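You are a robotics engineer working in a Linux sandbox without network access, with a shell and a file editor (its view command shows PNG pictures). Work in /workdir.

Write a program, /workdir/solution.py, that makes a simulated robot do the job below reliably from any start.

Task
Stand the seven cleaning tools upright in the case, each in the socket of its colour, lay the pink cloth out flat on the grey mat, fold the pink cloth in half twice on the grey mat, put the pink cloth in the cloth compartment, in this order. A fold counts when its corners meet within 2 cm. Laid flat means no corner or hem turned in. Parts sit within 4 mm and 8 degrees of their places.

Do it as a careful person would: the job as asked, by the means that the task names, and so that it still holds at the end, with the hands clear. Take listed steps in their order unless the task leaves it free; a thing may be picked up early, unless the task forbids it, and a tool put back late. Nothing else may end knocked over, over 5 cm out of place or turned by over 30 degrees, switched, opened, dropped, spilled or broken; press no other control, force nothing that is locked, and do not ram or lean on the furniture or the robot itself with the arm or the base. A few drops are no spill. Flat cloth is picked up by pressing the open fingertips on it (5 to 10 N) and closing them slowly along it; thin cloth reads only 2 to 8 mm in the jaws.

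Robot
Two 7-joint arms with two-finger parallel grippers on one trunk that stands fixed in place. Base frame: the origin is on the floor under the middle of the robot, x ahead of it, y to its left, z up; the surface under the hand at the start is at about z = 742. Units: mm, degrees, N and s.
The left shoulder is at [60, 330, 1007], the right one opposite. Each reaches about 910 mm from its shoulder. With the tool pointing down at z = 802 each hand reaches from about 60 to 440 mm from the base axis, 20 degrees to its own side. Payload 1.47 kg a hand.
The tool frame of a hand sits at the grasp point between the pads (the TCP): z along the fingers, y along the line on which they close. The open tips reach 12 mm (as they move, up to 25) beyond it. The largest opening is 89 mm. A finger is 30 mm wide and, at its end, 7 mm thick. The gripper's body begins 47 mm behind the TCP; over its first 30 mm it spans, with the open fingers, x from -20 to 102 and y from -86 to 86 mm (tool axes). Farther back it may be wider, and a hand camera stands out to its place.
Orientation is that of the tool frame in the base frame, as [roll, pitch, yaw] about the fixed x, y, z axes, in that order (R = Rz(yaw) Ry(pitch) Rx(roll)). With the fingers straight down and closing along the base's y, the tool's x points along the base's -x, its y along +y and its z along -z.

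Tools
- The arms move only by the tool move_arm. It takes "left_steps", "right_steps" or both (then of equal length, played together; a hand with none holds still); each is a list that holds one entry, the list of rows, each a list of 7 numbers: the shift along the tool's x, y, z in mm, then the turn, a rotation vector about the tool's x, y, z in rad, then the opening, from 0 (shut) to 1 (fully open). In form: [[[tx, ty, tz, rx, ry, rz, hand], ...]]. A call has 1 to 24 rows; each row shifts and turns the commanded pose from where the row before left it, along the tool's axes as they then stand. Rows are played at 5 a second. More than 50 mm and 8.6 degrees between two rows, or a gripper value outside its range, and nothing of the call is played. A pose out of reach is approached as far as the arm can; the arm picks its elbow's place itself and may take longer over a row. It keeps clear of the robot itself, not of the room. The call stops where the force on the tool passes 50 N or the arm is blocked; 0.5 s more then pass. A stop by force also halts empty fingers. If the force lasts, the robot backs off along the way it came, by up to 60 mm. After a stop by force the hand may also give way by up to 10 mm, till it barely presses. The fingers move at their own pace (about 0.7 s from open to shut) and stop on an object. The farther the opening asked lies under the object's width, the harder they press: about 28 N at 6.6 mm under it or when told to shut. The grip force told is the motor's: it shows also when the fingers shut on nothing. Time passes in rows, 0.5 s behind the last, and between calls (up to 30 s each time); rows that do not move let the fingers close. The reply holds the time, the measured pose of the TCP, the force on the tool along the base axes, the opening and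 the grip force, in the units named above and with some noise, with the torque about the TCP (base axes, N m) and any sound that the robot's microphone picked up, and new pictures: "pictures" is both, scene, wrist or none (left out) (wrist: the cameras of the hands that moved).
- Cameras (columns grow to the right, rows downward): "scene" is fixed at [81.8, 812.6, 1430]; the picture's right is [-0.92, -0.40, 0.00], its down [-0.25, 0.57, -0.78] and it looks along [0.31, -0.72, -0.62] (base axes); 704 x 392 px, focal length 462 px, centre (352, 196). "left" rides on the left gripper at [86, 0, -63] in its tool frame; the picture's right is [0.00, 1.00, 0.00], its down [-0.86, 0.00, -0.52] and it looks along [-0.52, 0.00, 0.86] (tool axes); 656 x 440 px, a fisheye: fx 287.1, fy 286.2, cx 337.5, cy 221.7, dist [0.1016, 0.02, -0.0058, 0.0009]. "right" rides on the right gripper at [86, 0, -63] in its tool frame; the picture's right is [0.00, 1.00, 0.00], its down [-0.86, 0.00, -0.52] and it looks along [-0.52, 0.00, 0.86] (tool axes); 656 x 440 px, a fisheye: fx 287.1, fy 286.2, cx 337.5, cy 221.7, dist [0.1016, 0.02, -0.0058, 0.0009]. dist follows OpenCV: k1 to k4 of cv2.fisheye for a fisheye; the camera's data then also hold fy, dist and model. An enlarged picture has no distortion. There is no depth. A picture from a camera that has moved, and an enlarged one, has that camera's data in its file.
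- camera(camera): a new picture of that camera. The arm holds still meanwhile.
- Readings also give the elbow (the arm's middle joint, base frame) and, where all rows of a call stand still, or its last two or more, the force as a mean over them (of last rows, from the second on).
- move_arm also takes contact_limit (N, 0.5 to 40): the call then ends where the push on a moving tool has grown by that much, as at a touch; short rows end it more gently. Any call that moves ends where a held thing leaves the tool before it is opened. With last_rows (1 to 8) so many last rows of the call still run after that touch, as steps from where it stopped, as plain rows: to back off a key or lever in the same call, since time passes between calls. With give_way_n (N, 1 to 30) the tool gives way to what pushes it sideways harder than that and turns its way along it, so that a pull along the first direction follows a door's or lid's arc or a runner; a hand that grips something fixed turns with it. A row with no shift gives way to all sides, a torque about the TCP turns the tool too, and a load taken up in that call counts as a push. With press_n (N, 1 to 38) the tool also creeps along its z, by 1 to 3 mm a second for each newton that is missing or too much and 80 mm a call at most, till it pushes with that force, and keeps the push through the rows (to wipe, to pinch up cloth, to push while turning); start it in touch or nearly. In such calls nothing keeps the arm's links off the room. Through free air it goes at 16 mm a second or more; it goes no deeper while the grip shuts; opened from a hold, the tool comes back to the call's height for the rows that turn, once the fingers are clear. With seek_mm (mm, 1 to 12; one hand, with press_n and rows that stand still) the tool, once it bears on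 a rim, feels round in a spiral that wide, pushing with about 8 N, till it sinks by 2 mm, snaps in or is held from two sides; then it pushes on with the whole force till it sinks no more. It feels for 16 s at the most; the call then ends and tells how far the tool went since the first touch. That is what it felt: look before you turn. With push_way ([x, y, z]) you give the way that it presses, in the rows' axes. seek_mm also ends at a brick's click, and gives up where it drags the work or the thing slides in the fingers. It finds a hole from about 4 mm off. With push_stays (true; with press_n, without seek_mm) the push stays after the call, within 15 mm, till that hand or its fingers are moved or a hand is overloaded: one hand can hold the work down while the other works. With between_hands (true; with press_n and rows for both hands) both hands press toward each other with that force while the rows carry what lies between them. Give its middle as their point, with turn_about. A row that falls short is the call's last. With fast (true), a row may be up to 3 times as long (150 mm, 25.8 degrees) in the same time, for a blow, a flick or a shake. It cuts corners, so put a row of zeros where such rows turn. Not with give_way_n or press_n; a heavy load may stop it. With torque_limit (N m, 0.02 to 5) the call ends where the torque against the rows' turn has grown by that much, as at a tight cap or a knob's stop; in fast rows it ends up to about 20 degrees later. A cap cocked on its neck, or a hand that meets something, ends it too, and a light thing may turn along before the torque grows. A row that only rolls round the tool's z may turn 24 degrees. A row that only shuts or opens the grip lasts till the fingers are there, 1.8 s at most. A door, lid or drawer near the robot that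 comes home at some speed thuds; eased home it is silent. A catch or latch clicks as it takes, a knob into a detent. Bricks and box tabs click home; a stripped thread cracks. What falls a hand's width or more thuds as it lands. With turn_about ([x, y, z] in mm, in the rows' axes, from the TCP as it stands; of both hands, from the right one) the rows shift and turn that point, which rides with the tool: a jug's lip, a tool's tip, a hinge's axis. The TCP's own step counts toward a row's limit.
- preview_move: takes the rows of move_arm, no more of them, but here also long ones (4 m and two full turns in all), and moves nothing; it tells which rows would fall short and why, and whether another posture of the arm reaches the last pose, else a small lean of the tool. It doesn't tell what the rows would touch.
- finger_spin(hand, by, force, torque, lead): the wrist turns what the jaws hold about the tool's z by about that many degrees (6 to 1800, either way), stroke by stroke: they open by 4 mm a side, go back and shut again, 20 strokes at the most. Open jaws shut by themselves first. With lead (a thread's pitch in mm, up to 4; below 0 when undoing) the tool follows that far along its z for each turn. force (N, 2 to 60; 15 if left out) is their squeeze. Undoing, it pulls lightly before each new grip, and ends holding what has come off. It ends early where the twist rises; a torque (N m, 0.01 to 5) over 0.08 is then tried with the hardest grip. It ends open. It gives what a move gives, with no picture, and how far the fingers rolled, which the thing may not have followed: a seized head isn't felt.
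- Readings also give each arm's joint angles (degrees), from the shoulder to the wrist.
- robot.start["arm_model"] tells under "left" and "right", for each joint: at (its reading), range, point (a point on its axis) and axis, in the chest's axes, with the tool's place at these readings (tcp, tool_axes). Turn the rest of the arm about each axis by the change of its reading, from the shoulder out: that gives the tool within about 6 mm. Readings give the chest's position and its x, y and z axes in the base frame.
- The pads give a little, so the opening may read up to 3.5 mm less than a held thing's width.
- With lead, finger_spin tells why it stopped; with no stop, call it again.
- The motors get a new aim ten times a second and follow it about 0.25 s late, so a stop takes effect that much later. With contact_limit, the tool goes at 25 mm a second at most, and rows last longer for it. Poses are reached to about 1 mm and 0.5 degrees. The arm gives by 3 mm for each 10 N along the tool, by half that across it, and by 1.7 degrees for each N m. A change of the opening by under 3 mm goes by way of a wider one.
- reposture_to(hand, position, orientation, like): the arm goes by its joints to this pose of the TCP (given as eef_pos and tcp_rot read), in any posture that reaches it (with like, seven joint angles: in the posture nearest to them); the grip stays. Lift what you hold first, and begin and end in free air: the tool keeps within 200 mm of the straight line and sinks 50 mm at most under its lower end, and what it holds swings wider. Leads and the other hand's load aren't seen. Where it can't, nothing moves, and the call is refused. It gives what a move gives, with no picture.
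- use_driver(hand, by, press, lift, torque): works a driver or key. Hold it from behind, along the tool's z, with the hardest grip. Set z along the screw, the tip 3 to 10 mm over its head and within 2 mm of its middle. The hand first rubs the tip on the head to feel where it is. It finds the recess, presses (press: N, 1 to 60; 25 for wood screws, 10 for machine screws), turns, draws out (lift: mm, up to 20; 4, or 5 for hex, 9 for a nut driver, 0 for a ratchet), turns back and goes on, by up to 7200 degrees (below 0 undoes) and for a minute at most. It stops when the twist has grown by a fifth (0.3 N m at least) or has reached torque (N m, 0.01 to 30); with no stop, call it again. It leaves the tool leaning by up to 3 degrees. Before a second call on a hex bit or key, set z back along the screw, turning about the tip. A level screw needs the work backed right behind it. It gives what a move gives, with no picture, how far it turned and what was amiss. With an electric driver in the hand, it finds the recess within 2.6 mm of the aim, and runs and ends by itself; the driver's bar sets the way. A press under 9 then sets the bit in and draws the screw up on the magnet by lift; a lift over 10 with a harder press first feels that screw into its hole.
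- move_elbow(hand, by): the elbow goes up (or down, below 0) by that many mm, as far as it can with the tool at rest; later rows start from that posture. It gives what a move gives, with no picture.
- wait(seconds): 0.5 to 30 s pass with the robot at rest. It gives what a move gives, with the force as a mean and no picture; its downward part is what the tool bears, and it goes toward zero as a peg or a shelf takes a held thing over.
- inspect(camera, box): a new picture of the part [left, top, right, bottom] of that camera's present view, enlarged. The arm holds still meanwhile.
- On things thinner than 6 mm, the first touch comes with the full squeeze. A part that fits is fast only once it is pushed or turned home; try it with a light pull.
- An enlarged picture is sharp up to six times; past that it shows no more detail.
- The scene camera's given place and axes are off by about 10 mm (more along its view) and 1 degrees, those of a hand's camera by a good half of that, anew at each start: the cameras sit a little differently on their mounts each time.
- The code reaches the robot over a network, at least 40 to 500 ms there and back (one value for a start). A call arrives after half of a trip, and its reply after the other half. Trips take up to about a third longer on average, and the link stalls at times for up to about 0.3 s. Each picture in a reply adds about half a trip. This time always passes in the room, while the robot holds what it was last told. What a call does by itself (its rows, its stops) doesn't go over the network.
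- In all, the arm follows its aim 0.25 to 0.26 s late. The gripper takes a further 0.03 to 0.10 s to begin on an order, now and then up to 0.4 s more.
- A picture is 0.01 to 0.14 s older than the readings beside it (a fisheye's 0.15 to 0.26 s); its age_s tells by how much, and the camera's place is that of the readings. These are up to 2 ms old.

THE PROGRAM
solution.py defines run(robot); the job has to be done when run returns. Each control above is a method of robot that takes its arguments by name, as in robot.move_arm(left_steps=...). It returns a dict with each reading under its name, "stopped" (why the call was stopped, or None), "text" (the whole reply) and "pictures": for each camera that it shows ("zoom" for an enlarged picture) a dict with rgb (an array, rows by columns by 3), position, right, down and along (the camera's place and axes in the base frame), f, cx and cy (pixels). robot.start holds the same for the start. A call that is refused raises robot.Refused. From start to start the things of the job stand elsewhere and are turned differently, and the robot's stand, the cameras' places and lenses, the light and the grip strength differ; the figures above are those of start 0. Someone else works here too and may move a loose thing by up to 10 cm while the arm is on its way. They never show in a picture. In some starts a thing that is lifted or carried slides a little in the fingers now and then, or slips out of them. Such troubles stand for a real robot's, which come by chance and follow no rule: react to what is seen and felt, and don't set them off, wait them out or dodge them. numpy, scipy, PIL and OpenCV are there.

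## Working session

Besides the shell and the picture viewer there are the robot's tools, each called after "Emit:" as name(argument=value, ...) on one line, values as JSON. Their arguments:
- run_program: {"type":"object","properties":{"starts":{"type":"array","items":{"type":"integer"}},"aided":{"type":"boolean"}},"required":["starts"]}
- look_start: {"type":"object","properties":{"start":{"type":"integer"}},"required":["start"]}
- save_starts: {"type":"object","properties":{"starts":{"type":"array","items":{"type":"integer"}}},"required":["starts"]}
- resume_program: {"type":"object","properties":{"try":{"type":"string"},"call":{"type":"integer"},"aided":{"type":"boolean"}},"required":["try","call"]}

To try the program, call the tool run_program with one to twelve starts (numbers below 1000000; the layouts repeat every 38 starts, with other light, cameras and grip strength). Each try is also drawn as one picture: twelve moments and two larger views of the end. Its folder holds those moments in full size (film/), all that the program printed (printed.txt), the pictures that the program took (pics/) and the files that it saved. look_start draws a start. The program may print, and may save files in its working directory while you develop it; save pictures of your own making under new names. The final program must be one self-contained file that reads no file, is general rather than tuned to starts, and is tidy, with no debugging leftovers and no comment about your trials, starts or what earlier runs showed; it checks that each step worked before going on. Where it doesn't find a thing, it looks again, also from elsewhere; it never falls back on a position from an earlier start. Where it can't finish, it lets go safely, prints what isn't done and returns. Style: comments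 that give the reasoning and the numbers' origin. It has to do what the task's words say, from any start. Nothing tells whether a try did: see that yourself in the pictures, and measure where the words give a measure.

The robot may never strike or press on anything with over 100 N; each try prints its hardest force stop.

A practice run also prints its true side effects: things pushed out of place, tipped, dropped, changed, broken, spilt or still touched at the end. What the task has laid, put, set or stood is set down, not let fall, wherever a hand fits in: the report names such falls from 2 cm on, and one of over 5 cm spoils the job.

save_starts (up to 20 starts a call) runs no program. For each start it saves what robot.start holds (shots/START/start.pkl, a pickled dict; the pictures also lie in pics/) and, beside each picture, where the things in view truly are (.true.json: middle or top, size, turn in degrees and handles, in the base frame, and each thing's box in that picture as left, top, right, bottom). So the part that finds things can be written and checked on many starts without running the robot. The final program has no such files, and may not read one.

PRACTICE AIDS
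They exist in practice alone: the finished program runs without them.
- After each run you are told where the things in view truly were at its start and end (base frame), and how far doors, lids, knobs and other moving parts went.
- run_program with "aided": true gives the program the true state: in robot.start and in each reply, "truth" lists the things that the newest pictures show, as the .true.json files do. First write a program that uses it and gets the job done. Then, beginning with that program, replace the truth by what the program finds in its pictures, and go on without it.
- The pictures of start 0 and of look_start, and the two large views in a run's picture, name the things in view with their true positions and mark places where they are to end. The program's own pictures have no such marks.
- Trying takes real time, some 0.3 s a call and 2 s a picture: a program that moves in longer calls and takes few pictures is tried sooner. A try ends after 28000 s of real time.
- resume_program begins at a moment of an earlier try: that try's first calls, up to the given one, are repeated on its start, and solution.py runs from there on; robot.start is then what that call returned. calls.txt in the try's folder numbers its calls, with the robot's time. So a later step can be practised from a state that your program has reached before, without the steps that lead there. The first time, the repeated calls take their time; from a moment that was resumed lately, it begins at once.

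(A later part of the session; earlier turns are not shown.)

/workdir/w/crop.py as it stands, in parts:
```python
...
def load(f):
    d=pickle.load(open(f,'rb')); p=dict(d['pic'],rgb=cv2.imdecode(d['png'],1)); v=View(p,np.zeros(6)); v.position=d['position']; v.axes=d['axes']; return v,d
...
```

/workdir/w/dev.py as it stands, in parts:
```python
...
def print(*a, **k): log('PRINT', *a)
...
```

```bash
cd /workdir && cat w/dev.py w/hooks.py w/exp3.py w/build.sh w/js.sh w/mont.py w/film.sh; ls runs/ | tail -15; ls runs/062_start22 | head -50
```

```text
# ---- development hooks (not part of the final program)
import builtins, time as _time, traceback, pickle, json as _json
np.set_printoptions(precision=1, suppress=True, linewidth=250)
_log = open('log.txt', 'w'); TRUTH = {}; _N = [0]; _T0 = _time.time(); _SIM=[0]
def log(*a): builtins.print('[%d %.0fs]' % (_N[0], _SIM[0]), *[round(float(v),2) if isinstance(v,(float,np.floating)) else v for v in a], file=_log, flush=True)
def print(*a, **k): log('PRINT', *a)
class Spy:
    def __init__(s, robot):
        s._r = robot; s.Refused = robot.Refused; s.start = dict(robot.start); s._note(robot.start)
        if s.start.get('time_s') != 0.0:
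            s.start = dict(s.wait(seconds=0.5)); s.start['pictures'] = {c: s.camera(camera=c)['pictures'][c] for c in ('left', 'right')}
    def _note(s, r):
        for t in r.get('truth') or []: TRUTH[t['name']] = t
        _SIM[0] = r.get('time_s', _SIM[0])
    def __getattr__(s, name):
        def call(**kw):
            t = _time.time(); r = getattr(s._r, name)(**kw); _N[0] += 1; s._note(r)
            if name in ('move_arm', 'reposture_to', 'move_elbow'):
                hs = [h for h in ('left', 'right') if h + '_steps' in kw or kw.get('hand') == h]
                log('  .', name[-5:], len(kw.get(hs[0] + '_steps', [[]])[0]), {k: v for k, v in kw.items() if 'steps' not in k and name == 'move_arm'} or '', '%.0fr' % (_time.time() - t),
                    *['%s %s F%s%s g%.1f/%.0f J%s' % (h[0].upper(), np.array(r[h + '_eef_pos']), np.array(r[h + '_force']), ' M%s rot%s' % (np.rint(100 * np.array(r[h + '_moment']) @ Rotation.from_euler('xyz', r[h + '_tcp_rot'], degrees=True).as_matrix()).astype(int), np.degrees(np.arcsin(Rotation.from_euler('xyz', r[h + '_tcp_rot'], degrees=True).as_matrix()[2, :2]))) if 'press_n' in kw else '', r[h + '_finger_gap'], r[h + '_grasp_force'], np.round(r[h + '_joint angles']).astype(int)) for h in hs], r['text'].split('time_s')[0].strip()[:260].replace('\n', ' '), (r['stopped'] or '')[:110])
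            return r
        return call
def ctruth():
    t = TRUTH.get('pink cloth'); return np.array(t['own_corners']) if t else np.zeros((0, 3))
_seen = Outline.seen.__func__
def _draw(o):
    view, middle, half, z, n, C = o._dev; pitch = half / 250
    im = view.resample(view.rgb, level_grid(middle, half, z, pitch)); im = np.ascontiguousarray((255 * np.clip(im / 255,0,1) ** .75).astype('u1').transpose(1, 0, 2)[::-1, ::-1, ::-1])
    px = lambda p: tuple(np.rint(250 - (np.array(p)[:2] - middle[:2])[::-1] / pitch).astype(int).tolist())
    for p, h in zip(o.points[::8], o.heights[::8]):
        if h > 3: cv2.circle(im, px(p), 2, (255, 100, 0) if h < 11 else (0, 0, 255), -1)
    for i, c in enumerate(C):
        p = px(view.on_level(view.project(c), z)); cv2.circle(im, p, 7, (0, 255, 255), 1); cv2.putText(im, str(i) + ('^%d' % (c[2] - 742) if c[2] > 746 else ''), (p[0] - 20, p[1] - 9), 0, .7, (0, 255, 255), 2)
    for c in o.corners:
        if c.promise > .03: cv2.circle(im, px(c.at), 2, (0, 255, 0), -1); cv2.putText(im, '%d' % (100 * c.promise), px(c.at + 25 * pitch * c.sides.sum(0)), 0, .7, (0, 255, 0), 2)
    del o.__dict__['corners']
    for p in getattr(o, '_marks', []):
        for y in (-27, 27): cv2.line(im, px(p.to_base([-15, y, 24])), px(p.to_base([15, y, 24])), (255, 255, 255), 2)
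    cv2.imwrite('%s%04d.png' % ('o' if half > 150 else 'c', n), im)
def _seen2(cls, view, middle, half, z=MAT_Z):
    o = _seen(cls, view, middle, half, z)
    if half > 400 or o is None: return o
    o._dev = view, middle, half, z, _N[0], ctruth(); _draw(o)
    pickle.dump(dict(pic={k: v for k, v in view.picture.items() if k != 'rgb'}, png=cv2.imencode('.png', view.picture['rgb'])[1], position=view.position, axes=view.axes, middle=middle, half=half, z=z, truth=ctruth(), open=TRUTH.get('pink cloth', {}).get('lies_open')), open('o%04d.pkl' % _N[0], 'wb'))
    if half > 150: log('outline area', o.share, 'open', TRUTH.get('pink cloth', {}).get('lies_open'), 'top', TRUTH.get('pink cloth', {}).get('top_z'), 'truth', ctruth().astype(int).tolist())
    return o
Outline.seen = classmethod(_seen2)
_fit_mount = fit_mount
def fit_mount(s, c, d):
    r = _fit_mount(s, c, d); log('mount', np.round(r[0], 2).tolist(), r[1].middle, r[1].turn, 'err', np.round(r[2], 2).tolist(), [len(x[1]) for x in s]); return r
def _hook(obj, name, after):
    f = getattr(obj, name) if not isinstance(obj, dict) else obj[name]
    def g(*a, **k):
        r = f(*a, **k); after(r, *a, **k); return r
    if isinstance(obj, dict): obj[name] = g
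    else: setattr(obj, name, g)
def terr(t): return None if t is None else str((t.at(t.kind.height / 2) - TRUTH[t.kind.name]["centre"]) if t.kind.name in TRUTH else t.foot) + ("" if t.upright else "LYING" + str(t.axis))
_hook(Site, 'spot_tool', lambda r, s, k, v, *a: a or log('  spot', k.name, len(v), terr(r)))
_hook(Site, 'follow_case', lambda r, s, v: log('  case', r, len(ring_middles(v, s.case)), s.case.middle, s.case.turn))
_hook(globals(), 'refit_tool', lambda r, v, t: log('  refit', t.kind.name, r and r.foot - t.foot, terr(r)))
_hook(globals(), 'refit_held', lambda r, v, t, p: log('  held', t.kind.name, r and (r.foot - t.foot) @ p.axes))
_hook(Packer, 'choose_grip', lambda g, s, t: None)

def _pre(obj, name, before):
    f = getattr(obj, name)
    def g(*a, **k): before(*a, **k); return f(*a, **k)
    setattr(obj, name, g)
_pre(Packer, 'take', lambda s, g, p: log('grip', g.kind.name, g.hand.name[0], g.tilt))
def shot(v, tag='t'): cv2.imwrite('%s%04d.png' % (tag, _N[0]), np.asarray(v.picture['rgb'])[..., ::-1])
def tipshot(hand): hand.rig.settle(); shot(hand.look_closely(hand.pose.to_base(TIP + np.array([[0, -55, -30], [30, 75, 45]]))))
def sceneshot(site, pts):
    rig=site.rig
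    if not hasattr(site,'sv'): site.sv=View(rig.robot.camera(camera='scene')['pictures']['scene'],np.zeros(6))
    p=np.clip(site.sv.project(pts),0,site.sv.size-1); shot(View(rig.robot.inspect(camera='scene',box=[int(v) for v in (*p.min(0),*p.max(0))])['pictures']['zoom'],np.zeros(6)),'s')
def _after_pinch(r, s, poses, *a, **k):
    for h in poses:
        tipshot(h); log('pinched', h.name[0], h.gap, 'corner', min((h.pose.to_local(c) - TIP for c in ctruth()), key=length, default=None))
def _mark(s, hold, o, *a):
    o._marks = list(hold.poses.values()); _draw(o)
def cspread():
    C = ctruth(); return sorted(int(length(a - b)) for a, b in itertools.combinations(C, 2) if length(a - b) < 120), (C[:, 2] - 742).tolist()
_hook(Handler, 'gather', _after_pinch)
_pre(Handler, 'hover', _mark)
_hook(Outline, 'measure_heights', lambda r, o, *a: _draw(o))
_hook(Handler, 'stretch', lambda r, s, h, *a: log('taut', *[length(np.subtract(*(p.to_base(TIP) for p in x.poses.values()))) for x in (h, r)]))
def stage(site, name, hands=None, pic=False):
    rig = site.rig; hands = hands or rig.hands
    if pic:
        T = np.array([h.tip for h in hands]); sceneshot(site, np.r_[T + [120, 120, 20], T - [120, 120, -20], at_height(T + [120, 120, 0], 742), at_height(T - [120, 120, 0], 742)])
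    else: rig.robot.camera(camera='scene')
    C = ctruth(); log('STAGE', name, cspread()[0], 'top', TRUTH['pink cloth']['top_z'] - 742, *[h.name[0] + str(length(C - h.tip).astype(int)) for h in hands], (C - [0, 0, 742]).astype(int).tolist())
def keep(v,h,tag='p',**k):
    pickle.dump(dict(pic={k: x for k, x in v.picture.items() if k != 'rgb'}, png=cv2.imencode('.png', v.picture['rgb'])[1], position=v.position, axes=v.axes, white=v.white, tip=h.tip, yaw=h.pose.yaw, truth=ctruth(), **k), open(tag+'%04d.pkl' % _N[0], 'wb')); shot(v,tag)
_LAST=[None]
_hook(Hand,'look',lambda v,h:_LAST.__setitem__(0,v)); _hook(Hand,'look_closely',lambda v,h,p:_LAST.__setitem__(0,v))
_hook(Folder,'bare_strip',lambda r,s,h,f:(keep(_LAST[0],h,'e',frame=(f.middle,f.turn)),log('edge',f.to_local(ctruth()).round().astype(int).tolist())))
def rel(site,name,goal,hands=None):
    if hands:
        T=np.array([h.tip for h in hands]); sceneshot(site, np.r_[T+[100,100,30],T-[100,100,-30],at_height(T+[100,100,0],742),at_height(T-[100,100,0],742)])
    else: site.rig.robot.camera(camera='scene')
    C=ctruth(); log(name,'max',max(cspread()[0],default=0),np.c_[goal.to_local(C),C[:,2]-742].round().astype(int).tolist(),'top',TRUTH['pink cloth']['top_z']-742)
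_pre(Handler,'lay',lambda s,hold,g,path:rel(s.site,'hang',g,list(hold.poses)))
_hook(Folder,'drape',lambda r,s,hold,g:rel(s.site,'FOLDED',g))
_hook(Folder,'is_stowed',lambda r,s:log('STOWED',r,cspread(),(s.site.case.to_local(ctruth())-COMPARTMENT_AT).round().tolist()))
def tipshot(h): pass
def _limit(s,*a):
    if _SIM[0]>LIMIT: raise TimeoutError
_pre(Folder,'spread',_limit); _pre(Folder,'draw_out',_limit)
LIMIT=9999
Packer.step=lambda s: (s.site.tools or s.site.find_tools() or s.site.tools.update({k:s.site.socket(k) for k in KINDS if 0})) or True
_run=run
def run(robot):
    try: _run(Spy(robot))
    except TimeoutError: log('TIME')
    except Exception: log(traceback.format_exc())
LIMIT=400
#!/bin/bash
# build.sh            -> final solution.py ; build.sh dev [files] -> with logging hooks
cd /workdir; cat src/*.py > w/sol.py
if [ -z "$1" ]; then cp w/sol.py solution.py; else shift; cat w/sol.py w/dev.py "$@" > solution.py; fi
python3 w/names.py
(cd /tmp; python3 -c "import runpy; runpy.run_path(\"/workdir/solution.py\")")
#!/bin/bash
# js.sh NNN 'extra regex' : one compact block per try
cd /workdir; date
for d in runs/$1*; do echo "== ${d#runs/}"; grep -E "PRINT|FOLDED|STOWED|TIME|Trace|Error${2:+|$2}" $d/log.txt | sed -E 's/J\[[^]]*\]//g; s/np.float64//g; s/array//g; s/([0-9]\.[0-9]{2})[0-9]+/\1/g; s/([0-9]{2})\.[0-9]*/\1/g; s/\.0?([], ])/\1/g; s/ +/ /g; s/, /,/g; s/\[ /[/g; s/ \]/]/g; s/ [0-9]+s\]/]/; s/PRINT //; s/left/L/g; s/right/R/g' | cut -c1-${W:-150}; done
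"""mont.py cols width spec...   spec = file | rundir:kind:slice (kind may be empty); writes w/a.png"""
import sys,glob,os
from PIL import Image, ImageDraw
def mont(files,out,cols=3,w=656,hmax=None):
    ims=[Image.open(f).convert('RGB') for f in files]
    hmax=hmax or w
    def fit(im):
        k=min(w/im.size[0],hmax/im.size[1]); return im.resize((int(im.size[0]*k),int(im.size[1]*k)),Image.LANCZOS)
    ims=[fit(i) for i in ims]
    rows=[ims[i:i+cols] for i in range(0,len(ims),cols)]
    H=[max(i.size[1] for i in r) for r in rows]
    M=Image.new('RGB',(max(sum(i.size[0] for i in r) for r in rows),sum(H)));d=ImageDraw.Draw(M)
    for i,im in enumerate(ims):
        x,y=sum(j.size[0] for j in rows[i//cols][:i%cols]),sum(H[:i//cols]); M.paste(im,(x,y)); d.text((x+3,y+3),files[i].replace('pics/','').replace('runs/','')[:-4],fill=(255,255,0))
    M.save(out)
def expand(s):
    if ':' not in s: return [s]
    d,k,sl=s.split(':',2)
    fs=sorted(f for f in glob.glob(f'runs/{d}/pics/*{k}.png') if '/000_' not in f)
    if ',' in sl or (sl and ':' not in sl): return [fs[int(i)] for i in sl.split(',') if i]
    return fs[slice(*[int(v) if v else None for v in sl.split(':')])] if sl else fs
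if __name__=='__main__':
    if os.path.exists('w/a.png'): os.remove('w/a.png')
    mont([f for s in sys.argv[3:] for f in expand(s)],'w/a.png',int(sys.argv[1]),int(sys.argv[2]))
#!/bin/bash
# film.sh cols width kinds runglob... -> w/a.png of saved o/c/t pictures in order
cd /workdir; c=$1; w=$2; k=$3; shift 3; python3 w/mont.py $c $w $(for r in "$@"; do for d in runs/$r; do ls $d/[$k]0*.png | awk -F/ '{print substr($NF,2) " " $0}' | sort | cut -d' ' -f2 | tail -${T:-999}; done; done)
058_start9
059_start34
060_start34
061_start16
062_start1
062_start2
062_start20
062_start22
062_start27
062_start34
062_start4
062_start6
062_start7
062_start9
063_start7
calls.txt
film
film.png
log.txt
o0057.pkl
o0057.png
o0061.pkl
o0061.png
o0090.pkl
o0090.png
o0112.pkl
o0112.png
o0136.pkl
o0136.png
o0153.pkl
o0153.png
o0170.pkl
o0170.png
o0174.pkl
o0174.png
o0214.pkl
o0214.png
pics
printed.txt
s0085.png
s0103.png
s0124.png
s0198.png
solution.py
```

```bash
cd /workdir && python3 w/mont.py 5 390 $(for s in 22 1 27 6; do ls runs/062_start$s/[os]0*.png | awk -F/ '{print substr($NF,2) " " $0}' | sort | cut -d' ' -f2 | sed -n '6,10p'; done)
```

```text
(no output)
```

View /workdir/w/a.png

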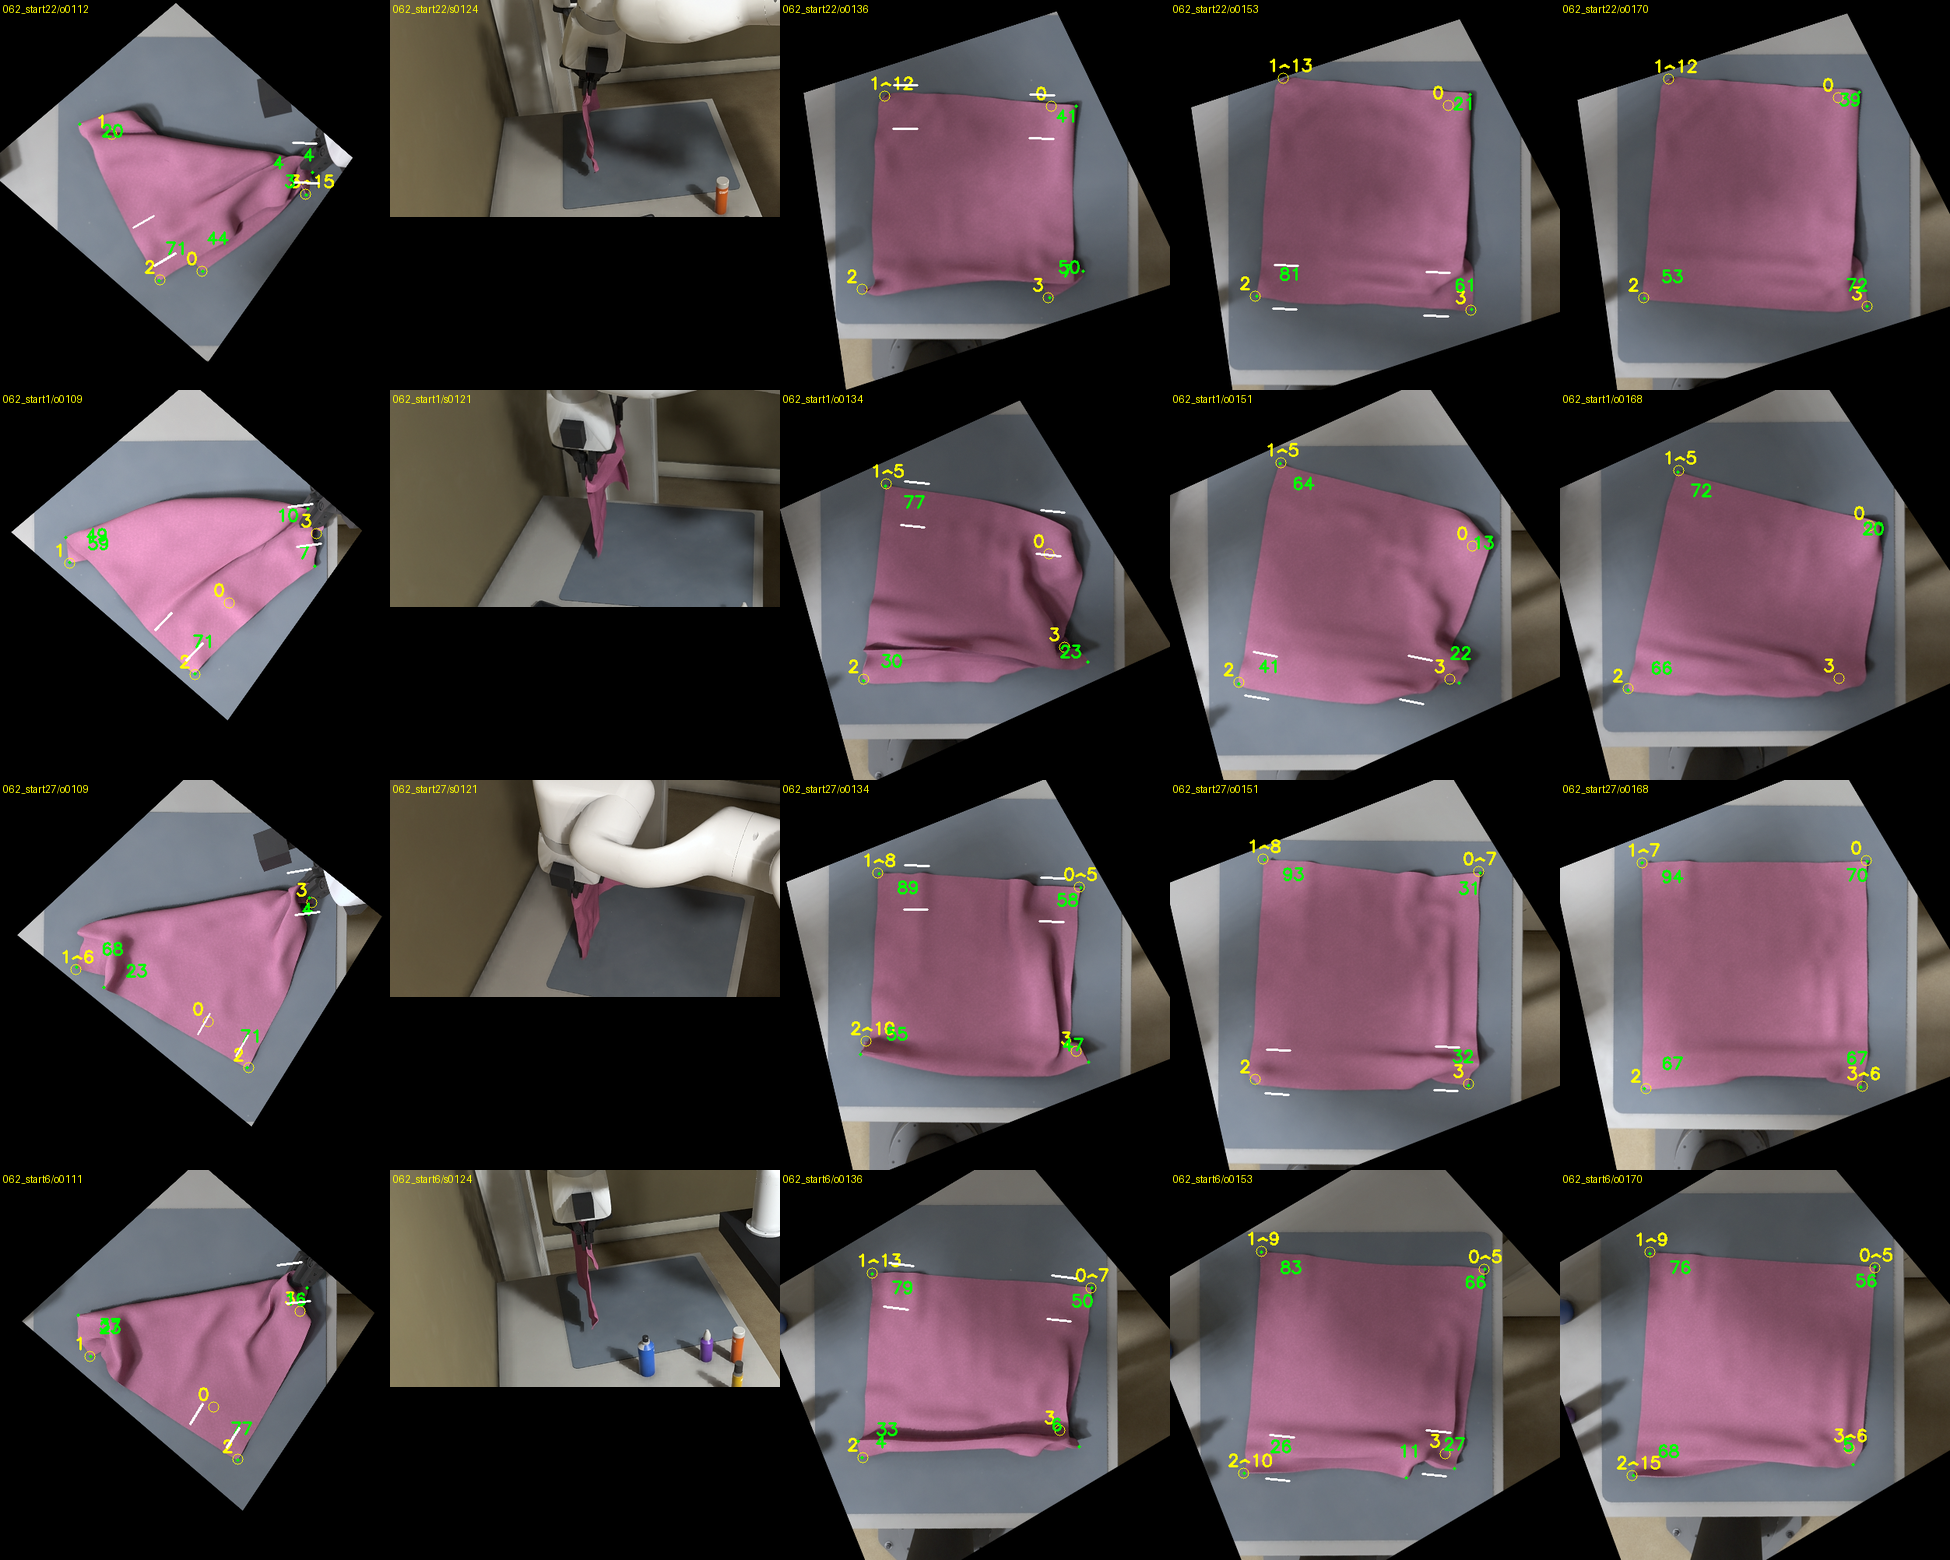

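```bash
cd /workdir && cat w/exp15.py w/var.py w/res.py w/cfg.py; grep -v '^\[[0-9]* [0-9]*s\]   \.' runs/063_start7/log.txt | cut -c1-220
```

```text
def study(f,TRIALS,pairs=((1,2),(0,3))):
    site=f.site; rig=site.rig; L,R=rig.hands
    def now(): rig.robot.camera(camera='scene'); return ctruth()
    for d,offs,gap,tilt,ins,force in TRIALS:
        C=now(); poses={}; U={}
        for h,(a,b),off in zip((L,R),pairs,offs):
            u=unit((C[b]-C[a])[:2]); e=Frame(C[a][:2]+(d+off)*u,bearing(u)+90*h.side); e=Frame(e.to_base((ins,0)),e.turn); U[h]=u,a,b
            poses[h]=min(f.pinches({h:pleat_poses(e,(tilt,))}),key=lambda x:x[0])[1][h]
        for h in (R,L): site.travel(h,poses[h]+45*UP,gap)
        f.press(poses,force); C1=now(); T1={h:h.tip for h in poses}
        rig.move(together(dict.fromkeys(poses),gap=0,rows=10),together(dict.fromkeys(poses),rows=2),press_n=force)
        C2=now(); T2={h:h.tip for h in poses}; G={h:h.gap for h in poses}
        for h in poses: shot(h.look_closely(h.pose.to_base(TIP+np.array([[-20,-45,-35],[30,45,10]]))),'t')
        c={h:h.pose for h in poses}; rig.move(together(c,14,stride=5),together(dict.fromkeys(poses),rows=2)); C3=now()
        for h,(u,a,b) in U.items():
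            log('STUDY',h.name[0],'gap',gap,'tilt',tilt,'ins',ins,'F',force,'at %.1f'%((T1[h]-C1[a])[:2]@u-d),'moved',np.array([(C2[a]-C1[a])[:2]@u,-(C2[b]-C1[b])[:2]@u]),'drift %.1f'%((T2[h]-T1[h])[:2]@u),
                'in %.1f %.1f'%(d-(T2[h]-C2[a])[:2]@u,d-(h.tip-C3[a])[:2]@u),'g',G[h],h.gap)
        rig.move(together(c,5,stride=5)); rig.move(together(dict.fromkeys(poses),rows=5),press_n=5)
        rig.move(together(dict.fromkeys(poses),gap=75,rows=8),press_n=5); rig.move(together({h:h.pose for h in poses},45,stride=15))
def run(robot):
    site=resumed(robot,*CFG)
    try: study(Folder(site),TRIALS)
    except Exception: log(traceback.format_exc())
TRIALS=[(210,(4,-4),56,12,0,8),(140,(-4,4),56,12,0,8),(70,(6,-6),56,12,0,8)]
def resumed(robot, mounts, mat, case):
    rig=Rig(Spy(robot)); site=Site(rig)
    for h,m in zip(rig.hands,mounts): h.mount=np.array(m)
    site.mat=Frame(np.array(mat,float),0); site.case=Frame(np.array(case[:2],float),case[2]); site.tools={k:site.socket(k) for k in KINDS}
    rig.robot.camera(camera='scene'); site.tools.update({k:Tool(k,at_height(TRUTH[k.name]['centre'],TRUTH[k.name]['foot_top_z'][0]),UP) for k in KINDS if k.name in TRUTH})
    return site
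CFG=([[4.55, 6.32, 8.73, -0.13, 0.51, -1.38], [1.26, 6.89, -6.73, -0.18, 0.92, -0.99]], [560.0, -155.0], [618.0, 244.0, -94.0])
[19 306s] STUDY l gap 56 tilt 12 ins 0 F 8 at 4.2 moved [22.5 23. ] drift 0.2 in 18.1 19.2 g 5.3 3.6
[19 306s] STUDY r gap 56 tilt 12 ins 0 F 8 at -7.5 moved [30.1 26.3] drift 0.7 in 36.9 36.0 g 3.0 3.0
[38 345s] STUDY l gap 56 tilt 12 ins 0 F 8 at -4.4 moved [28.9 28.3] drift 2.1 in 31.2 31.7 g 2.8 2.8
[38 345s] STUDY r gap 56 tilt 12 ins 0 F 8 at 3.0 moved [15.  21.6] drift -1.9 in 13.9 16.4 g 4.4 2.5
[57 382s] STUDY l gap 56 tilt 12 ins 0 F 8 at 5.2 moved [20.3  1. ] drift -3.6 in 18.7 18.2 g 3.2 3.2
[57 382s] STUDY r gap 56 tilt 12 ins 0 F 8 at -8.6 moved [23.3 -0.9] drift -3.4 in 35.3 50.0 g 4.3 3.3
```

```bash
cd /workdir && python3 -c "
import json,glob
f=sorted(glob.glob('shots/7/pics/*.true.json'))
d=json.load(open(f[1]))
for t in (d if isinstance(d,list) else d.get('things',d)):
    if 'cloth' in t['name']: print(t)
"; ls runs/062_start34/*.png
```

```text
{'name': 'pink cloth', 'centre': [587.0, -113.0, 760.0], 'corners': [[494.0, -69.0, 757.0], [587.0, -211.0, 743.0], [703.0, -101.0, 758.0], [652.0, -12.0, 743.0]], 'top_z': 796.0, 'own_corners': [[494.0, -69.0, 757.0], [564.0, -99.0, 743.0], [570.0, -166.0, 765.0], [652.0, -12.0, 743.0]], 'lies_open': 0.32, 'box': [308, 182, 429, 296]}
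{'name': 'cloth compartment', 'top': [615.0, 189.0, 746.0], 'size': [180.0, 180.0], 'yaw': -94.0}
runs/062_start34/film.png
runs/062_start34/o0057.png
runs/062_start34/o0061.png
runs/062_start34/o0088.png
runs/062_start34/o0111.png
runs/062_start34/o0135.png
runs/062_start34/o0152.png
runs/062_start34/o0170.png
runs/062_start34/o0195.png
runs/062_start34/o0199.png
runs/062_start34/o0235.png
runs/062_start34/s0083.png
runs/062_start34/s0102.png
runs/062_start34/s0123.png
runs/062_start34/s0183.png
runs/062_start34/s0223.png
```

```bash
cd /workdir && tail -32 runs/060_start34/solution.py | cut -c1-260; python3 w/mont.py 5 390 $(ls runs/059_start34/[os]0*.png runs/060_start34/[os]0*.png| awk -F/ '{print $2 substr($NF,2) " " $0}' | sort | cut -d' ' -f2 | tail -10)
```

```text
    else: site.rig.robot.camera(camera='scene')
    C=ctruth(); log(name,'max',max(cspread()[0],default=0),np.c_[goal.to_local(C),C[:,2]-742].round().astype(int).tolist(),'top',TRUTH['pink cloth']['top_z']-742)
_pre(Handler,'lay',lambda s,hold,g,path:rel(s.site,'hang',g,list(hold.poses)))
_hook(Folder,'drape',lambda r,s,hold,g:rel(s.site,'FOLDED',g))
_hook(Folder,'is_stowed',lambda r,s:log('STOWED',r,cspread(),(s.site.case.to_local(ctruth())-COMPARTMENT_AT).round().tolist()))
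def tipshot(h): pass
def _limit(s,*a):
    if _SIM[0]>LIMIT: raise TimeoutError
_pre(Folder,'spread',_limit); _pre(Folder,'draw_out',_limit)
LIMIT=9999
def pull(f,o,turn,spread,ahead,apart,inside=14):
    k=max(range(4),key=lambda k:np.cos(np.radians(o.mid_side(k).turn-turn))); side=o.mid_side(k)
    x,y=side.to_local(o.points).T
    edges=[Frame(side.to_base((x[np.abs(y-s*spread)<2].min()+inside,s*(spread+6))),side.turn-90*s) for s in (1,-1)]
    c,hold=min(f.pair_holds(edges,ANY_TILT,(1,)),key=lambda a:a[0]); log('pull',side.turn,hold.frame.turn)
    f.press(f.hover(hold,o,0),5); f.draw(hold.poses,hold.frame,ahead,apart)
def run(robot):
    site=resumed(robot,*CFG); f=Folder(site); rig=site.rig
    try:
        for h in rig.hands: h.asked_gap=0
        poses={h:h.pose+-235*UP for h in rig.hands}
        tips=[p.to_base(TIP)[:2] for p in poses.values()]
        hold=Hold(Frame(np.mean(tips,0),bearing(tips[0]-tips[1])-90),poses)
        goal=Frame(hold.frame.to_base((-235,0)),hold.frame.turn); log('hold',hold.frame,hold.width)
        rig.move(*(together(hold.at(goal,*s),stride=20) for s in SHEET_PATH[1:]))
        rig.move(together(hold.at(goal, 0, 7), stride=6)); rig.move(together(dict.fromkeys(hold.poses), rows=5), press_n=5)
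        f.draw(hold.poses,goal,24,0,50); o=f.look(); f.is_flat(o)
        pull(f,o,180,100,60,2,20); o=f.look(); f.is_flat(o)
        pull(f,o,0,70,30,2); o=f.look(); f.is_flat(o)
        pull(f,o,0,115,20,6); o=f.look(); f.is_flat(o)
    except Exception:
        log(traceback.format_exc())
```

View /workdir/w/a.png

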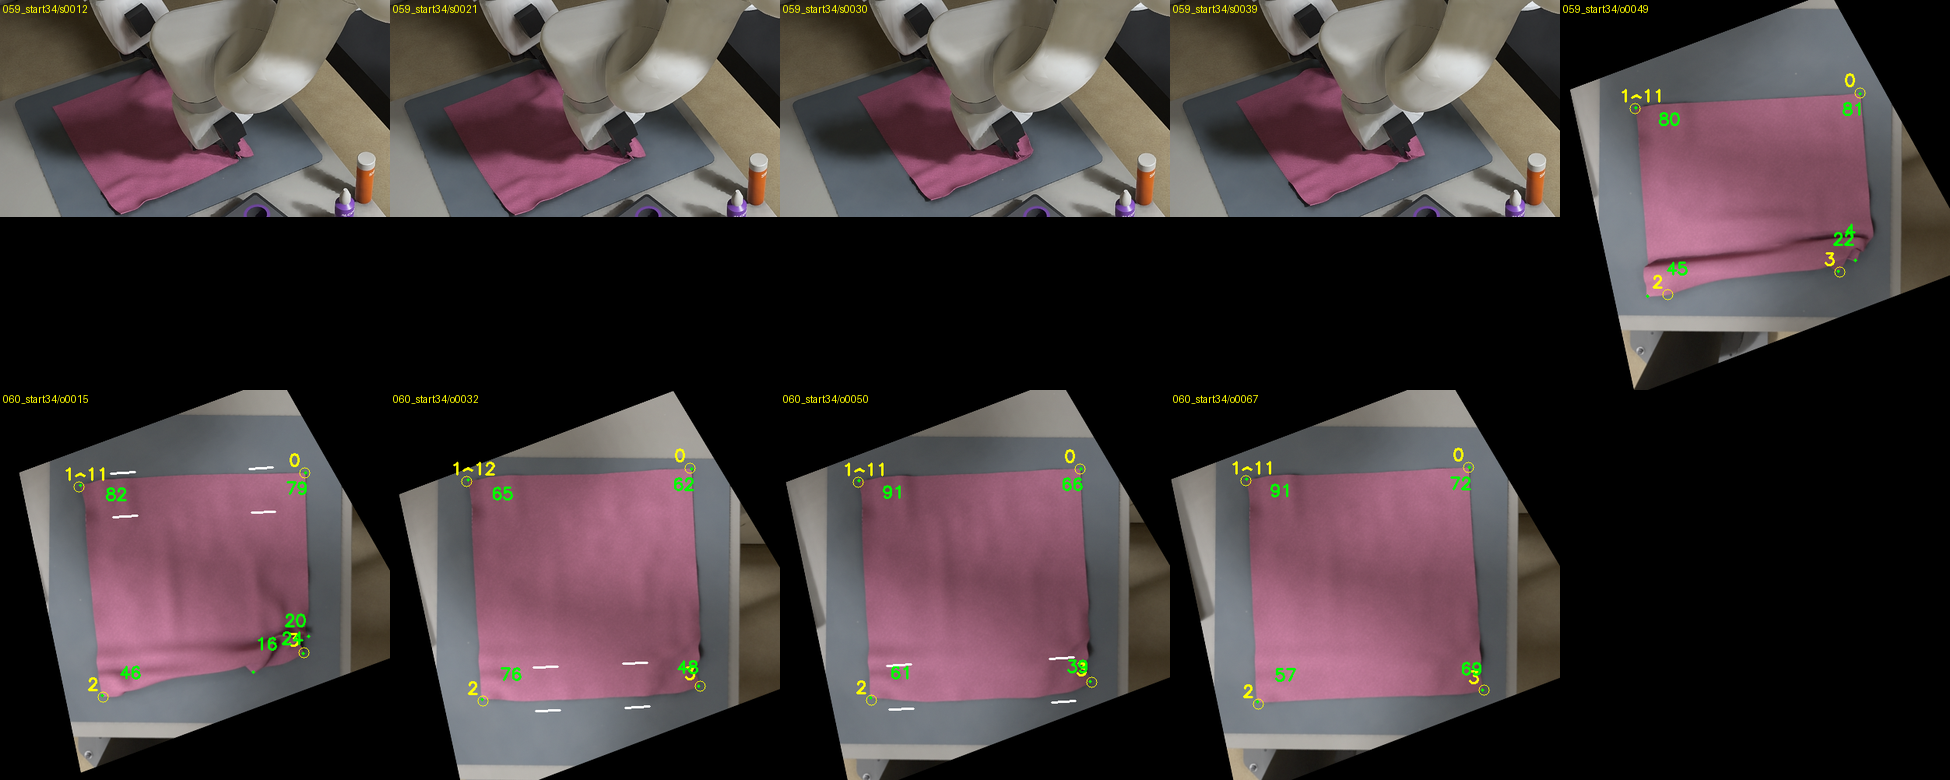

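```bash
cd /workdir && grep -E "press_n': 8" runs/063_start7/log.txt | sed -E 's/J\[[^]]*\]//g; s/ +/ /g' | cut -c1-250; for s in 2 34 9; do echo $s; grep -E -A14 "fold 1" runs/062_start$s/log.txt | grep -E "press_n': 8|hang|fold" | sed -E 's/J\[[^]]*\]//g; s/ +/ /g' | cut -c1-215; done
```

```text
[12 292s] . e_arm 8 {'press_n': 8} 5r L [466.3 -30.7 767.6] F[-2.5 2. 6.4] M[-21 -15 1] rot[11.8 0.2] g55.3/2 R [ 500.7 -267.3 766.8] F[ 0.4 -1.3 9.3] M[12 -8 1] rot[11.8 0.2] g56.5/3 
[14 302s] . e_arm 12 {'press_n': 8} 19r L [466.1 -32.5 770.6] F[-2.4 -0.8 8.9] M[-4 -4 -5] rot[12.4 -0.2] g5.3/3 R [ 499.9 -267.9 770.1] F[-0.2 0.6 8.1] M[-5 -2 0] rot[12.1 0.6] g3.0/22 
[31 332s] . e_arm 8 {'press_n': 8} 4r L [522.4 -33.3 767.2] F[-3.4 4. 7.9] M[-17 -16 -1] rot[12. 0.4] g56.5/2 R [ 531.4 -262.9 767.8] F[-2.2 -1.5 8. ] M[ 19 -15 1] rot[11.8 -0.1] g56.5/2 
[33 342s] . e_arm 12 {'press_n': 8} 23r L [520.7 -36.3 770.1] F[-3.8 -0.2 7.9] M[-21 -7 -8] rot[12.3 0.6] g2.8/22 R [ 533.1 -263.1 770.6] F[ 0. -2.2 7.9] M[-1 -8 -1] rot[11.7 0.5] g4.4/4 
[50 369s] . e_arm 8 {'press_n': 8} 5r L [555.9 -27.5 767.4] F[-0.8 3.1 7.1] M[ -7 -13 -8] rot[11.9 -0.4] g55.8/2 R [ 593.3 -263. 766.7] F[ 0.5 -1.2 7.7] M[ 3 -11 -4] rot[11.9 0.3] g56.9/1 
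[52 379s] . e_arm 12 {'press_n': 8} 21r L [559.3 -28.6 770.6] F[2.9 1. 8.2] M[ 4 -13 6] rot[12.2 -1. ] g3.2/21 R [ 596.3 -262.1 770.3] F[3.8 0.6 8.3] M[-11 -2 -11] rot[11.9 1.2] g4.3/6 
2
[161 310s] fold 1 -2.63 70.0 [np.float64(12.000000000000002), np.float64(12.000000000000002)]
[170 332s] . e_arm 8 {'press_n': 8.0} 4r L [535.9 -39.8 768.7] F[-1.2 3.1 8.2] M[ -5 -13 -5] rot[11.8 -0.2] g46.4/2 R [ 525.1 -279.9 769.3] F[-2.6 -1. 8.8] M[-2 9 6] rot[-11.9 -0.3] g43.9/2 
[171 340s] . e_arm 12 {'press_n': 8.0} 18r L [539.8 -41.1 770.4] F[3.1 0. 8.6] M[11 -8 3] rot[12.3 -1.4] g6.3/4 R [ 527. -279. 770.6] F[ 1.7 -0.8 7.2] M[ 6 11 -7] rot[-11.9 -0.3] g6.7/6 
[174 346s] hang max 31 [[200, -142, 26], [212, 131, 18], [193, 147, 38], [197, -124, 27]] top 155.0
34
[170 336s] fold 1 0.93 70.0 [np.float64(11.999999999999998), np.float64(11.999999999999998)]
[179 358s] . e_arm 8 {'press_n': 8.0} 5r L [489.9 -30.7 769.1] F[-1.9 4.2 7.3] M[ -8 -16 -1] rot[11.3 0.1] g45.4/2 R [ 495.5 -275.4 769.4] F[-2.8 -3.1 9.2] M[-13 13 -1] rot[-12.2 0.1] g45.8/2 
[180 367s] . e_arm 12 {'press_n': 8.0} 28r L [492.9 -32.6 770.7] F[1.5 1.8 9.1] M[ 5 -9 5] rot[12. -0.5] g5.2/6 R [ 495.9 -274.2 770.7] F[-1.8 -0.4 7.6] M[-3 6 2] rot[-12.2 -0.1] g3.5/8 
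[183 374s] hang max 31 [[215, -138, 33], [212, 134, 27], [197, 128, 1], [209, -138, 20]] top 148.0
9
[151 295s] fold 1 -0.02 70.0 [np.float64(12.0), np.float64(12.0)]
[160 317s] . e_arm 8 {'press_n': 8.0} 6r L [535.2 -39. 769.2] F[-1.8 2.9 7.8] M[-20 -18 0] rot[11.8 0.1] g45.3/2 R [ 535.1 -282.4 768.9] F[-2.3 -1.5 7. ] M[-13 11 2] rot[-11.8 -0.3] g45.5/1 
[161 326s] . e_arm 12 {'press_n': 8.0} 23r L [536.2 -41.7 770.6] F[-1.3 0. 8.7] M[-4 -9 -1] rot[12.4 -0.4] g6.7/4 R [ 537.9 -281.2 770.8] F[1.9 0.1 7.7] M[ 3 8 -8] rot[-12. -1.2] g2.4/28 
[164 333s] hang max 40 [[216, -136, 31], [212, 134, 29], [206, 130, 3], [178, -139, 18]] top 150.0
```

```bash
cd /workdir && cp -r src old/src_0050 && cat w/sub.py w/t9.py w/t4.py w/names.py && sed -n 1,140p src/35_site.py
```

```text
def sub(p,a,b):
    p='/workdir/'+p; s=open(p).read(); assert s.count(a)==1,(s.count(a),a); open(p,'w').write(s.replace(a,b))
def between(p,a,b,new):
    p='/workdir/'+p; s=open(p).read(); i=s.index(a); j=s.index(b,i) if b else len(s); open(p,'w').write(s[:i]+new+s[j:])
from t8 import *
import sol
def go(s,anchor=None):
    site=dry(s); site.tools={k:site.socket(k) for k in KINDS}; f=Folder(site); M=site.mat.to_base; out=[]; rig=site.rig
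    sol.log=lambda *a: out.append(' '.join('%.0f'%v if isinstance(v,float) else str(np.round(v).astype(int)) if isinstance(v,(list,np.ndarray)) else str(v) for v in a)) if a[0][:4] in ('fold','stow','anch','pull') else None
    sol.Outline.still_in=lambda *a: True; sol.Hand.look=sol.Hand.look_closely=lambda *a: None
    f.bare_strip=lambda *a:(2.,2.)
    G=[]; lay=f.lay
    def lay2(h,g,p): G.append(g); out.append('@%s/%d'%(np.round(g.middle-site.mat.middle).astype(int),wrap(g.turn))); lay(h,g,p); out.append(str([int(length(x.pose.lean)) for x in h.poses]))
    f.lay=lay2
    def seen(*a): out.append('clr%d'%arm_clearance({h:h.pose for h in rig.hands},89)); return poly(G[-1].to_base([(60,-70),(150,-80),(230,0),(150,80),(60,70)]))
    sol.Outline.seen=seen
    def look(hand,**k):
        A=G[-1].to_local(rig.other(hand).tip); m=np.array([1,np.sign(A[1])]); A=A*m+(20,15); B=A+250*toward(-45); P=np.array([B,A,B+200*toward(-135)])*m
        out.append('clr%d'%arm_clearance({h:h.pose for h in rig.hands},89)); return poly(G[-1].to_base(P[::int(m[1])]))
    f.look=look
    t=time.time(); T=truth(s)['pink cloth']; c=np.array(T['own_corners'][3][:2]); b=bearing(np.array(T['centre'][:2])-c)
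    def step(fn):
        try: fn()
        except (Setback,IndexError) as e: out.append('SETBACK %s'%e); f.let_go()
        rig.rest(rig.left); out.append('|')
    step(lambda:f.open_up(poly(np.array([c,c+75*toward(b-45)]+[c+105*toward(b)+75*toward(b+a) for a in range(-110,111,10)]+[c+75*toward(b+45)]))))
    if len(G)<3: out.append('FEW'); G.append(Frame(M((40,0)),180))
    step(lambda:f.lay_by_end(poly(G[-1].to_base([(185,-135),(185,135),(-10,135),(-60,0),(-10,-135)]))) or out.append('NOEND'))
    S=rectangle(-70,190,137)
    def pl(g,sh,t): o=poly(g.to_base(S+(sh,0))); f.pull(o,o.side_before(g.turn+t)); out.append(str([int(length(x.pose.lean)) for x in rig.hands]))
    for g in G[-2:]: step(lambda:pl(g,0,180)); step(lambda:pl(g,60,0))
    step(lambda:f.fold_once(poly(G[2].to_base(rectangle(-80,195,137)))))
    step(lambda:f.fold_again(poly(G[-1].to_base(OBLONG))))
    step(lambda:f.stow(poly(G[-1].to_base(PACKET))))
    print(s,site.mat.middle,' '.join(out).replace('  ',' ').replace('[ ','['),'sim %d cpu %d'%(rig.robot.n,time.time()-t))
for s in map(int,sys.argv[1:]): go(s)
import sys,pickle,time,types; sys.path.insert(0,'/workdir/w')
from sol import *; from tab import truth
def fake(s):
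    d=pickle.load(open(f'/workdir/shots/{s}/start.pkl','rb')); T=truth(s); rig=Rig(types.SimpleNamespace(start=d)); site=Site(rig)
    C=T['black kit case']; site.case=Frame(np.array(C['centre'][:2]),C['yaw']); site.mat=Frame(np.array(T.get('grey mat',{'top':[660,-255]})['top'][:2],float),0)
    site.tools={k:Tool(k,at_height(T[k.name]['centre'],T[k.name]['foot_top_z'][0]),UP) for k in KINDS if k.name in T}; return site
if __name__=='__main__':
  for s in range(38):
    site=fake(s); p=Packer(site); out=[]; t=time.time()
    for k in p.choose_order(list(site.tools)):
        try: g,r=p.choose_grip(site.tools[k]); out.append('%s-%s%d:%.0f'%(k.name[0],g.hand.name[0],g.tilt,r) if r<7 else '')
        except Setback: out.append('NONE')
        site.tools[k]=site.socket(k)
    print(s,*out,end='|')
import dis,builtins,types,re
src=open('/workdir/solution.py').read(); c=compile(src,'s','exec')
defined={i.argval for i in dis.get_instructions(c) if i.opname in('STORE_NAME','STORE_GLOBAL')}|set(dir(builtins))
def walk(c):
    for i in dis.get_instructions(c):
        if i.opname=='LOAD_GLOBAL' and i.argval not in defined: yield i.argval
    for k in c.co_consts:
        if isinstance(k,types.CodeType): yield from walk(k)
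u=set(walk(c))
if u: print('UNDEFINED',u)
# ------------------------------------------------------------------------------------------
# What stands where, and how much room a hand has among it
# ------------------------------------------------------------------------------------------
def finger_reach(gap):
    """How far the fingertips lie beyond the TCP; they swing back as they open."""
    return float(np.interp(gap, [0, 15, 30, 45, 60, 75, 89], [24.3, 25.2, 24.9, 23.4, 21, 17.2, 12.3]))


def corner_drop(tilt):
    """How far a fingertip's corner lies under its middle when the hand is tilted edgeways."""
    return 15 * abs(np.sin(np.radians(tilt)))


@lru_cache
def hand_points(hand, gap):
    """Points on the outside of the hand, in the tool's axes, from boxes round its parts."""
    pad, end, knuckle = gap / 2, finger_reach(gap), 52 + 0.38 * gap
    finger = [(-15, 15, pad, pad + 7, end - 15, end), (-15, 15, pad, pad + 13, end - 52, end - 15),
              (-9, 9, pad, pad + 23, end - 52, end - 28), (-10, 10, pad, (pad + 23 + knuckle) / 2, end - 60, end - 45),
              (-10, 10, pad, knuckle, end - 85, end - 58)]
    boxes = [(box, 5) for box in finger] + [((a, b, -d, -c, e, f), 5) for a, b, c, d, e, f in finger]
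    x, y, z = hand.camera_at
    boxes += [((-27, 27, -52, 52, -90, -47), 9), ((-56, 45, -50, 50, -290, -75), 20),
              ((x - 14, x + 28, y - 15, y + 15, z - 34, z + 10), 9), ((30, x, -6, 6, -115, z - 15), 12)]
    points = []
    for box, pitch in boxes:
        low, high = np.array(box[::2], float), np.array(box[1::2], float)
        lines = [np.linspace(a, b, int((b - a) / pitch) + 2) for a, b in zip(low, high)]
        solid = np.stack(np.meshgrid(*lines), axis=-1).reshape(-1, 3)
        points.append(solid[np.any((solid == low) | (solid == high), axis=1)])
    return np.concatenate(points)


class Site:
    """The latest knowledge of the table."""

    def __init__(self, rig):
        self.rig = rig
        self.case = self.mat = None
        self.tools = {}

    def socket(self, kind):
        """The tool as it is to stand."""
        return Tool(kind, at_height(self.case.to_base(kind.socket), CASE_FLOOR), UP)

    def packed(self, kind):
        tool = self.tools.get(kind)
        return tool is not None and tool.upright and length(tool.foot - self.socket(kind).foot) < 4

    def on_table(self, points, margin=0.0):
        local = self.mat.to_local(points)
        return np.all((local > TABLE_FROM_MAT[0] + margin) & (local < TABLE_FROM_MAT[1] - margin), axis=-1)

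    def ground(self, points):
        """The height of what a thing would rest on at these places."""
        def within(local, size):
            return np.all(np.abs(local) < size / 2, axis=-1)

        in_case = self.case.to_local(points)
        return np.select([within(in_case - COMPARTMENT_AT, COMPARTMENT_SIZE), within(in_case, CASE_SIZE),
                          within(self.mat.to_local(points), MAT_SIZE)], [CASE_FLOOR, CASE_TOP, MAT_Z], TABLE_Z)

    def case_distance(self, points):
        local = self.case.to_local(points)
        hollow = np.abs(local - COMPARTMENT_AT).max(axis=1) - COMPARTMENT_SIZE / 2
        solid = outside(*(np.abs(local) - CASE_SIZE / 2).T, points[:, 2] - CASE_TOP)
        return np.maximum(solid, np.minimum(-hollow, points[:, 2] - CASE_FLOOR))

    def fixed_clearance(self, points):
        """The least distance of these points from the table, the wall and the case."""
        wall = TABLE_FROM_MAT[1, 0] - self.mat.to_local(points)[:, 0].max()
        return min(points[:, 2].min() - TABLE_Z, wall, self.case_distance(points).min())

    def tool_clearance(self, points, ignore=None):
        return min((tool.distance(points).min() for tool in self.tools.values() if tool.kind is not ignore),
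                   default=np.inf)

    def clearance(self, points):
        return min(self.fixed_clearance(points), self.tool_clearance(points))

    def travel(self, hand, goal, gap=None, load=()):
        """Up, across and down, high enough to pass everything by 15 mm, also with the points
        of a load. The way across curves round the shoulder, where the arm can't go."""
        start = hand.pose
        points = np.concatenate([hand_points(hand, max(hand.gap, gap or 0)), start.to_local(np.reshape(load, (-1, 3)))])
        for height in min(start.tcp[2], goal.tcp[2]) + np.arange(0, 190, 10):
            ends = [[hand.heading(pose.tcp), length((pose.tcp - hand.shoulder)[:2]), max(pose.tcp[2], height),
                     wrap(pose.yaw, hand.heading(pose.tcp)), *pose.lean] for pose in (start, goal)]
            path = [Pose(at_height(hand.shoulder[:2] + radius * toward(heading), z), yaw, np.array(lean))
                    for heading, radius, z, yaw, *lean in np.linspace(*ends, 31)]
            if all(self.clearance(pose.to_base(points)) > 15 for pose in path):
                break
        self.rig.move(hand.to(path[0], stride=25))
        self.rig.move(*(hand.to(pose, gap) for pose in path[10::10]), hand.to(goal, stride=30))

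    def look_down(self, hand, place, distance=400, slant=0):
        self.rig.move(hand.to(hand.view_pose(at_height(place, TABLE_Z), distance, slant), OPEN))
        self.rig.settle()
        return hand.look()

    def search(self, hand, spot, name):
        """Looks at the table from one place after another on this hand's side."""
        for x, y in ((540, 220), (680, 300), (440, 150), (600, 60), (600, 450)):
            view = self.look_down(hand, (x, 80 + y * hand.side))
            found = spot(view)
            if found:
                return found
        raise Setback(f"the {name} was not found")

    def balance_white(self, hand):
        """The table round the case is neutral, so its colour is that of the light and camera."""
        view = hand.look()
        points = at_height(self.case.middle + 230 * toward(np.arange(0, 360, 2)), TABLE_Z)
        colours = np.stack([view.sample(channel, points) for channel in cv2.split(view.picture["rgb"])], axis=1)
        colours = colours[view.shows(points) & (colours.max(axis=1) < 250)].astype(float)
        if len(colours) > 10:
            light = colours[colours.min(axis=1) >= np.median(colours.min(axis=1))]
            hand.white = np.clip(np.median(light / light.mean(axis=1, keepdims=True), axis=0), 0.85, 1.15)

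    def calibrate(self, hand, views, doubt):
        """The given camera poses are off by more than the sockets' play. Seen from several
        sides and distances, the rings fix both the camera's true mount and the case."""
        sightings = []
        for distance, slant, twist in views:
            field = socket_field(self.case)
            self.rig.move(hand.to(hand.view_pose(field.mean(axis=0), distance, slant, twist, above=8)))
            self.rig.settle()
            if not sightings:
                self.balance_white(hand)
            view = hand.look_closely(field)
            rings = ring_middles(view, self.case)
            if len(rings) >= 3:
                sightings.append((view.picture, list(rings), view.project(at_height(list(rings.values()), CASE_TOP))))
        if len(sightings) < len(views) - 1:
            raise Setback("the rings were not seen well enough to calibrate")
        mount, case, errors = fit_mount(sightings, self.case, doubt)
        if errors.max() > 2:
            raise Setback("the views of the rings disagree")
        hand.mount = mount
        return case
```

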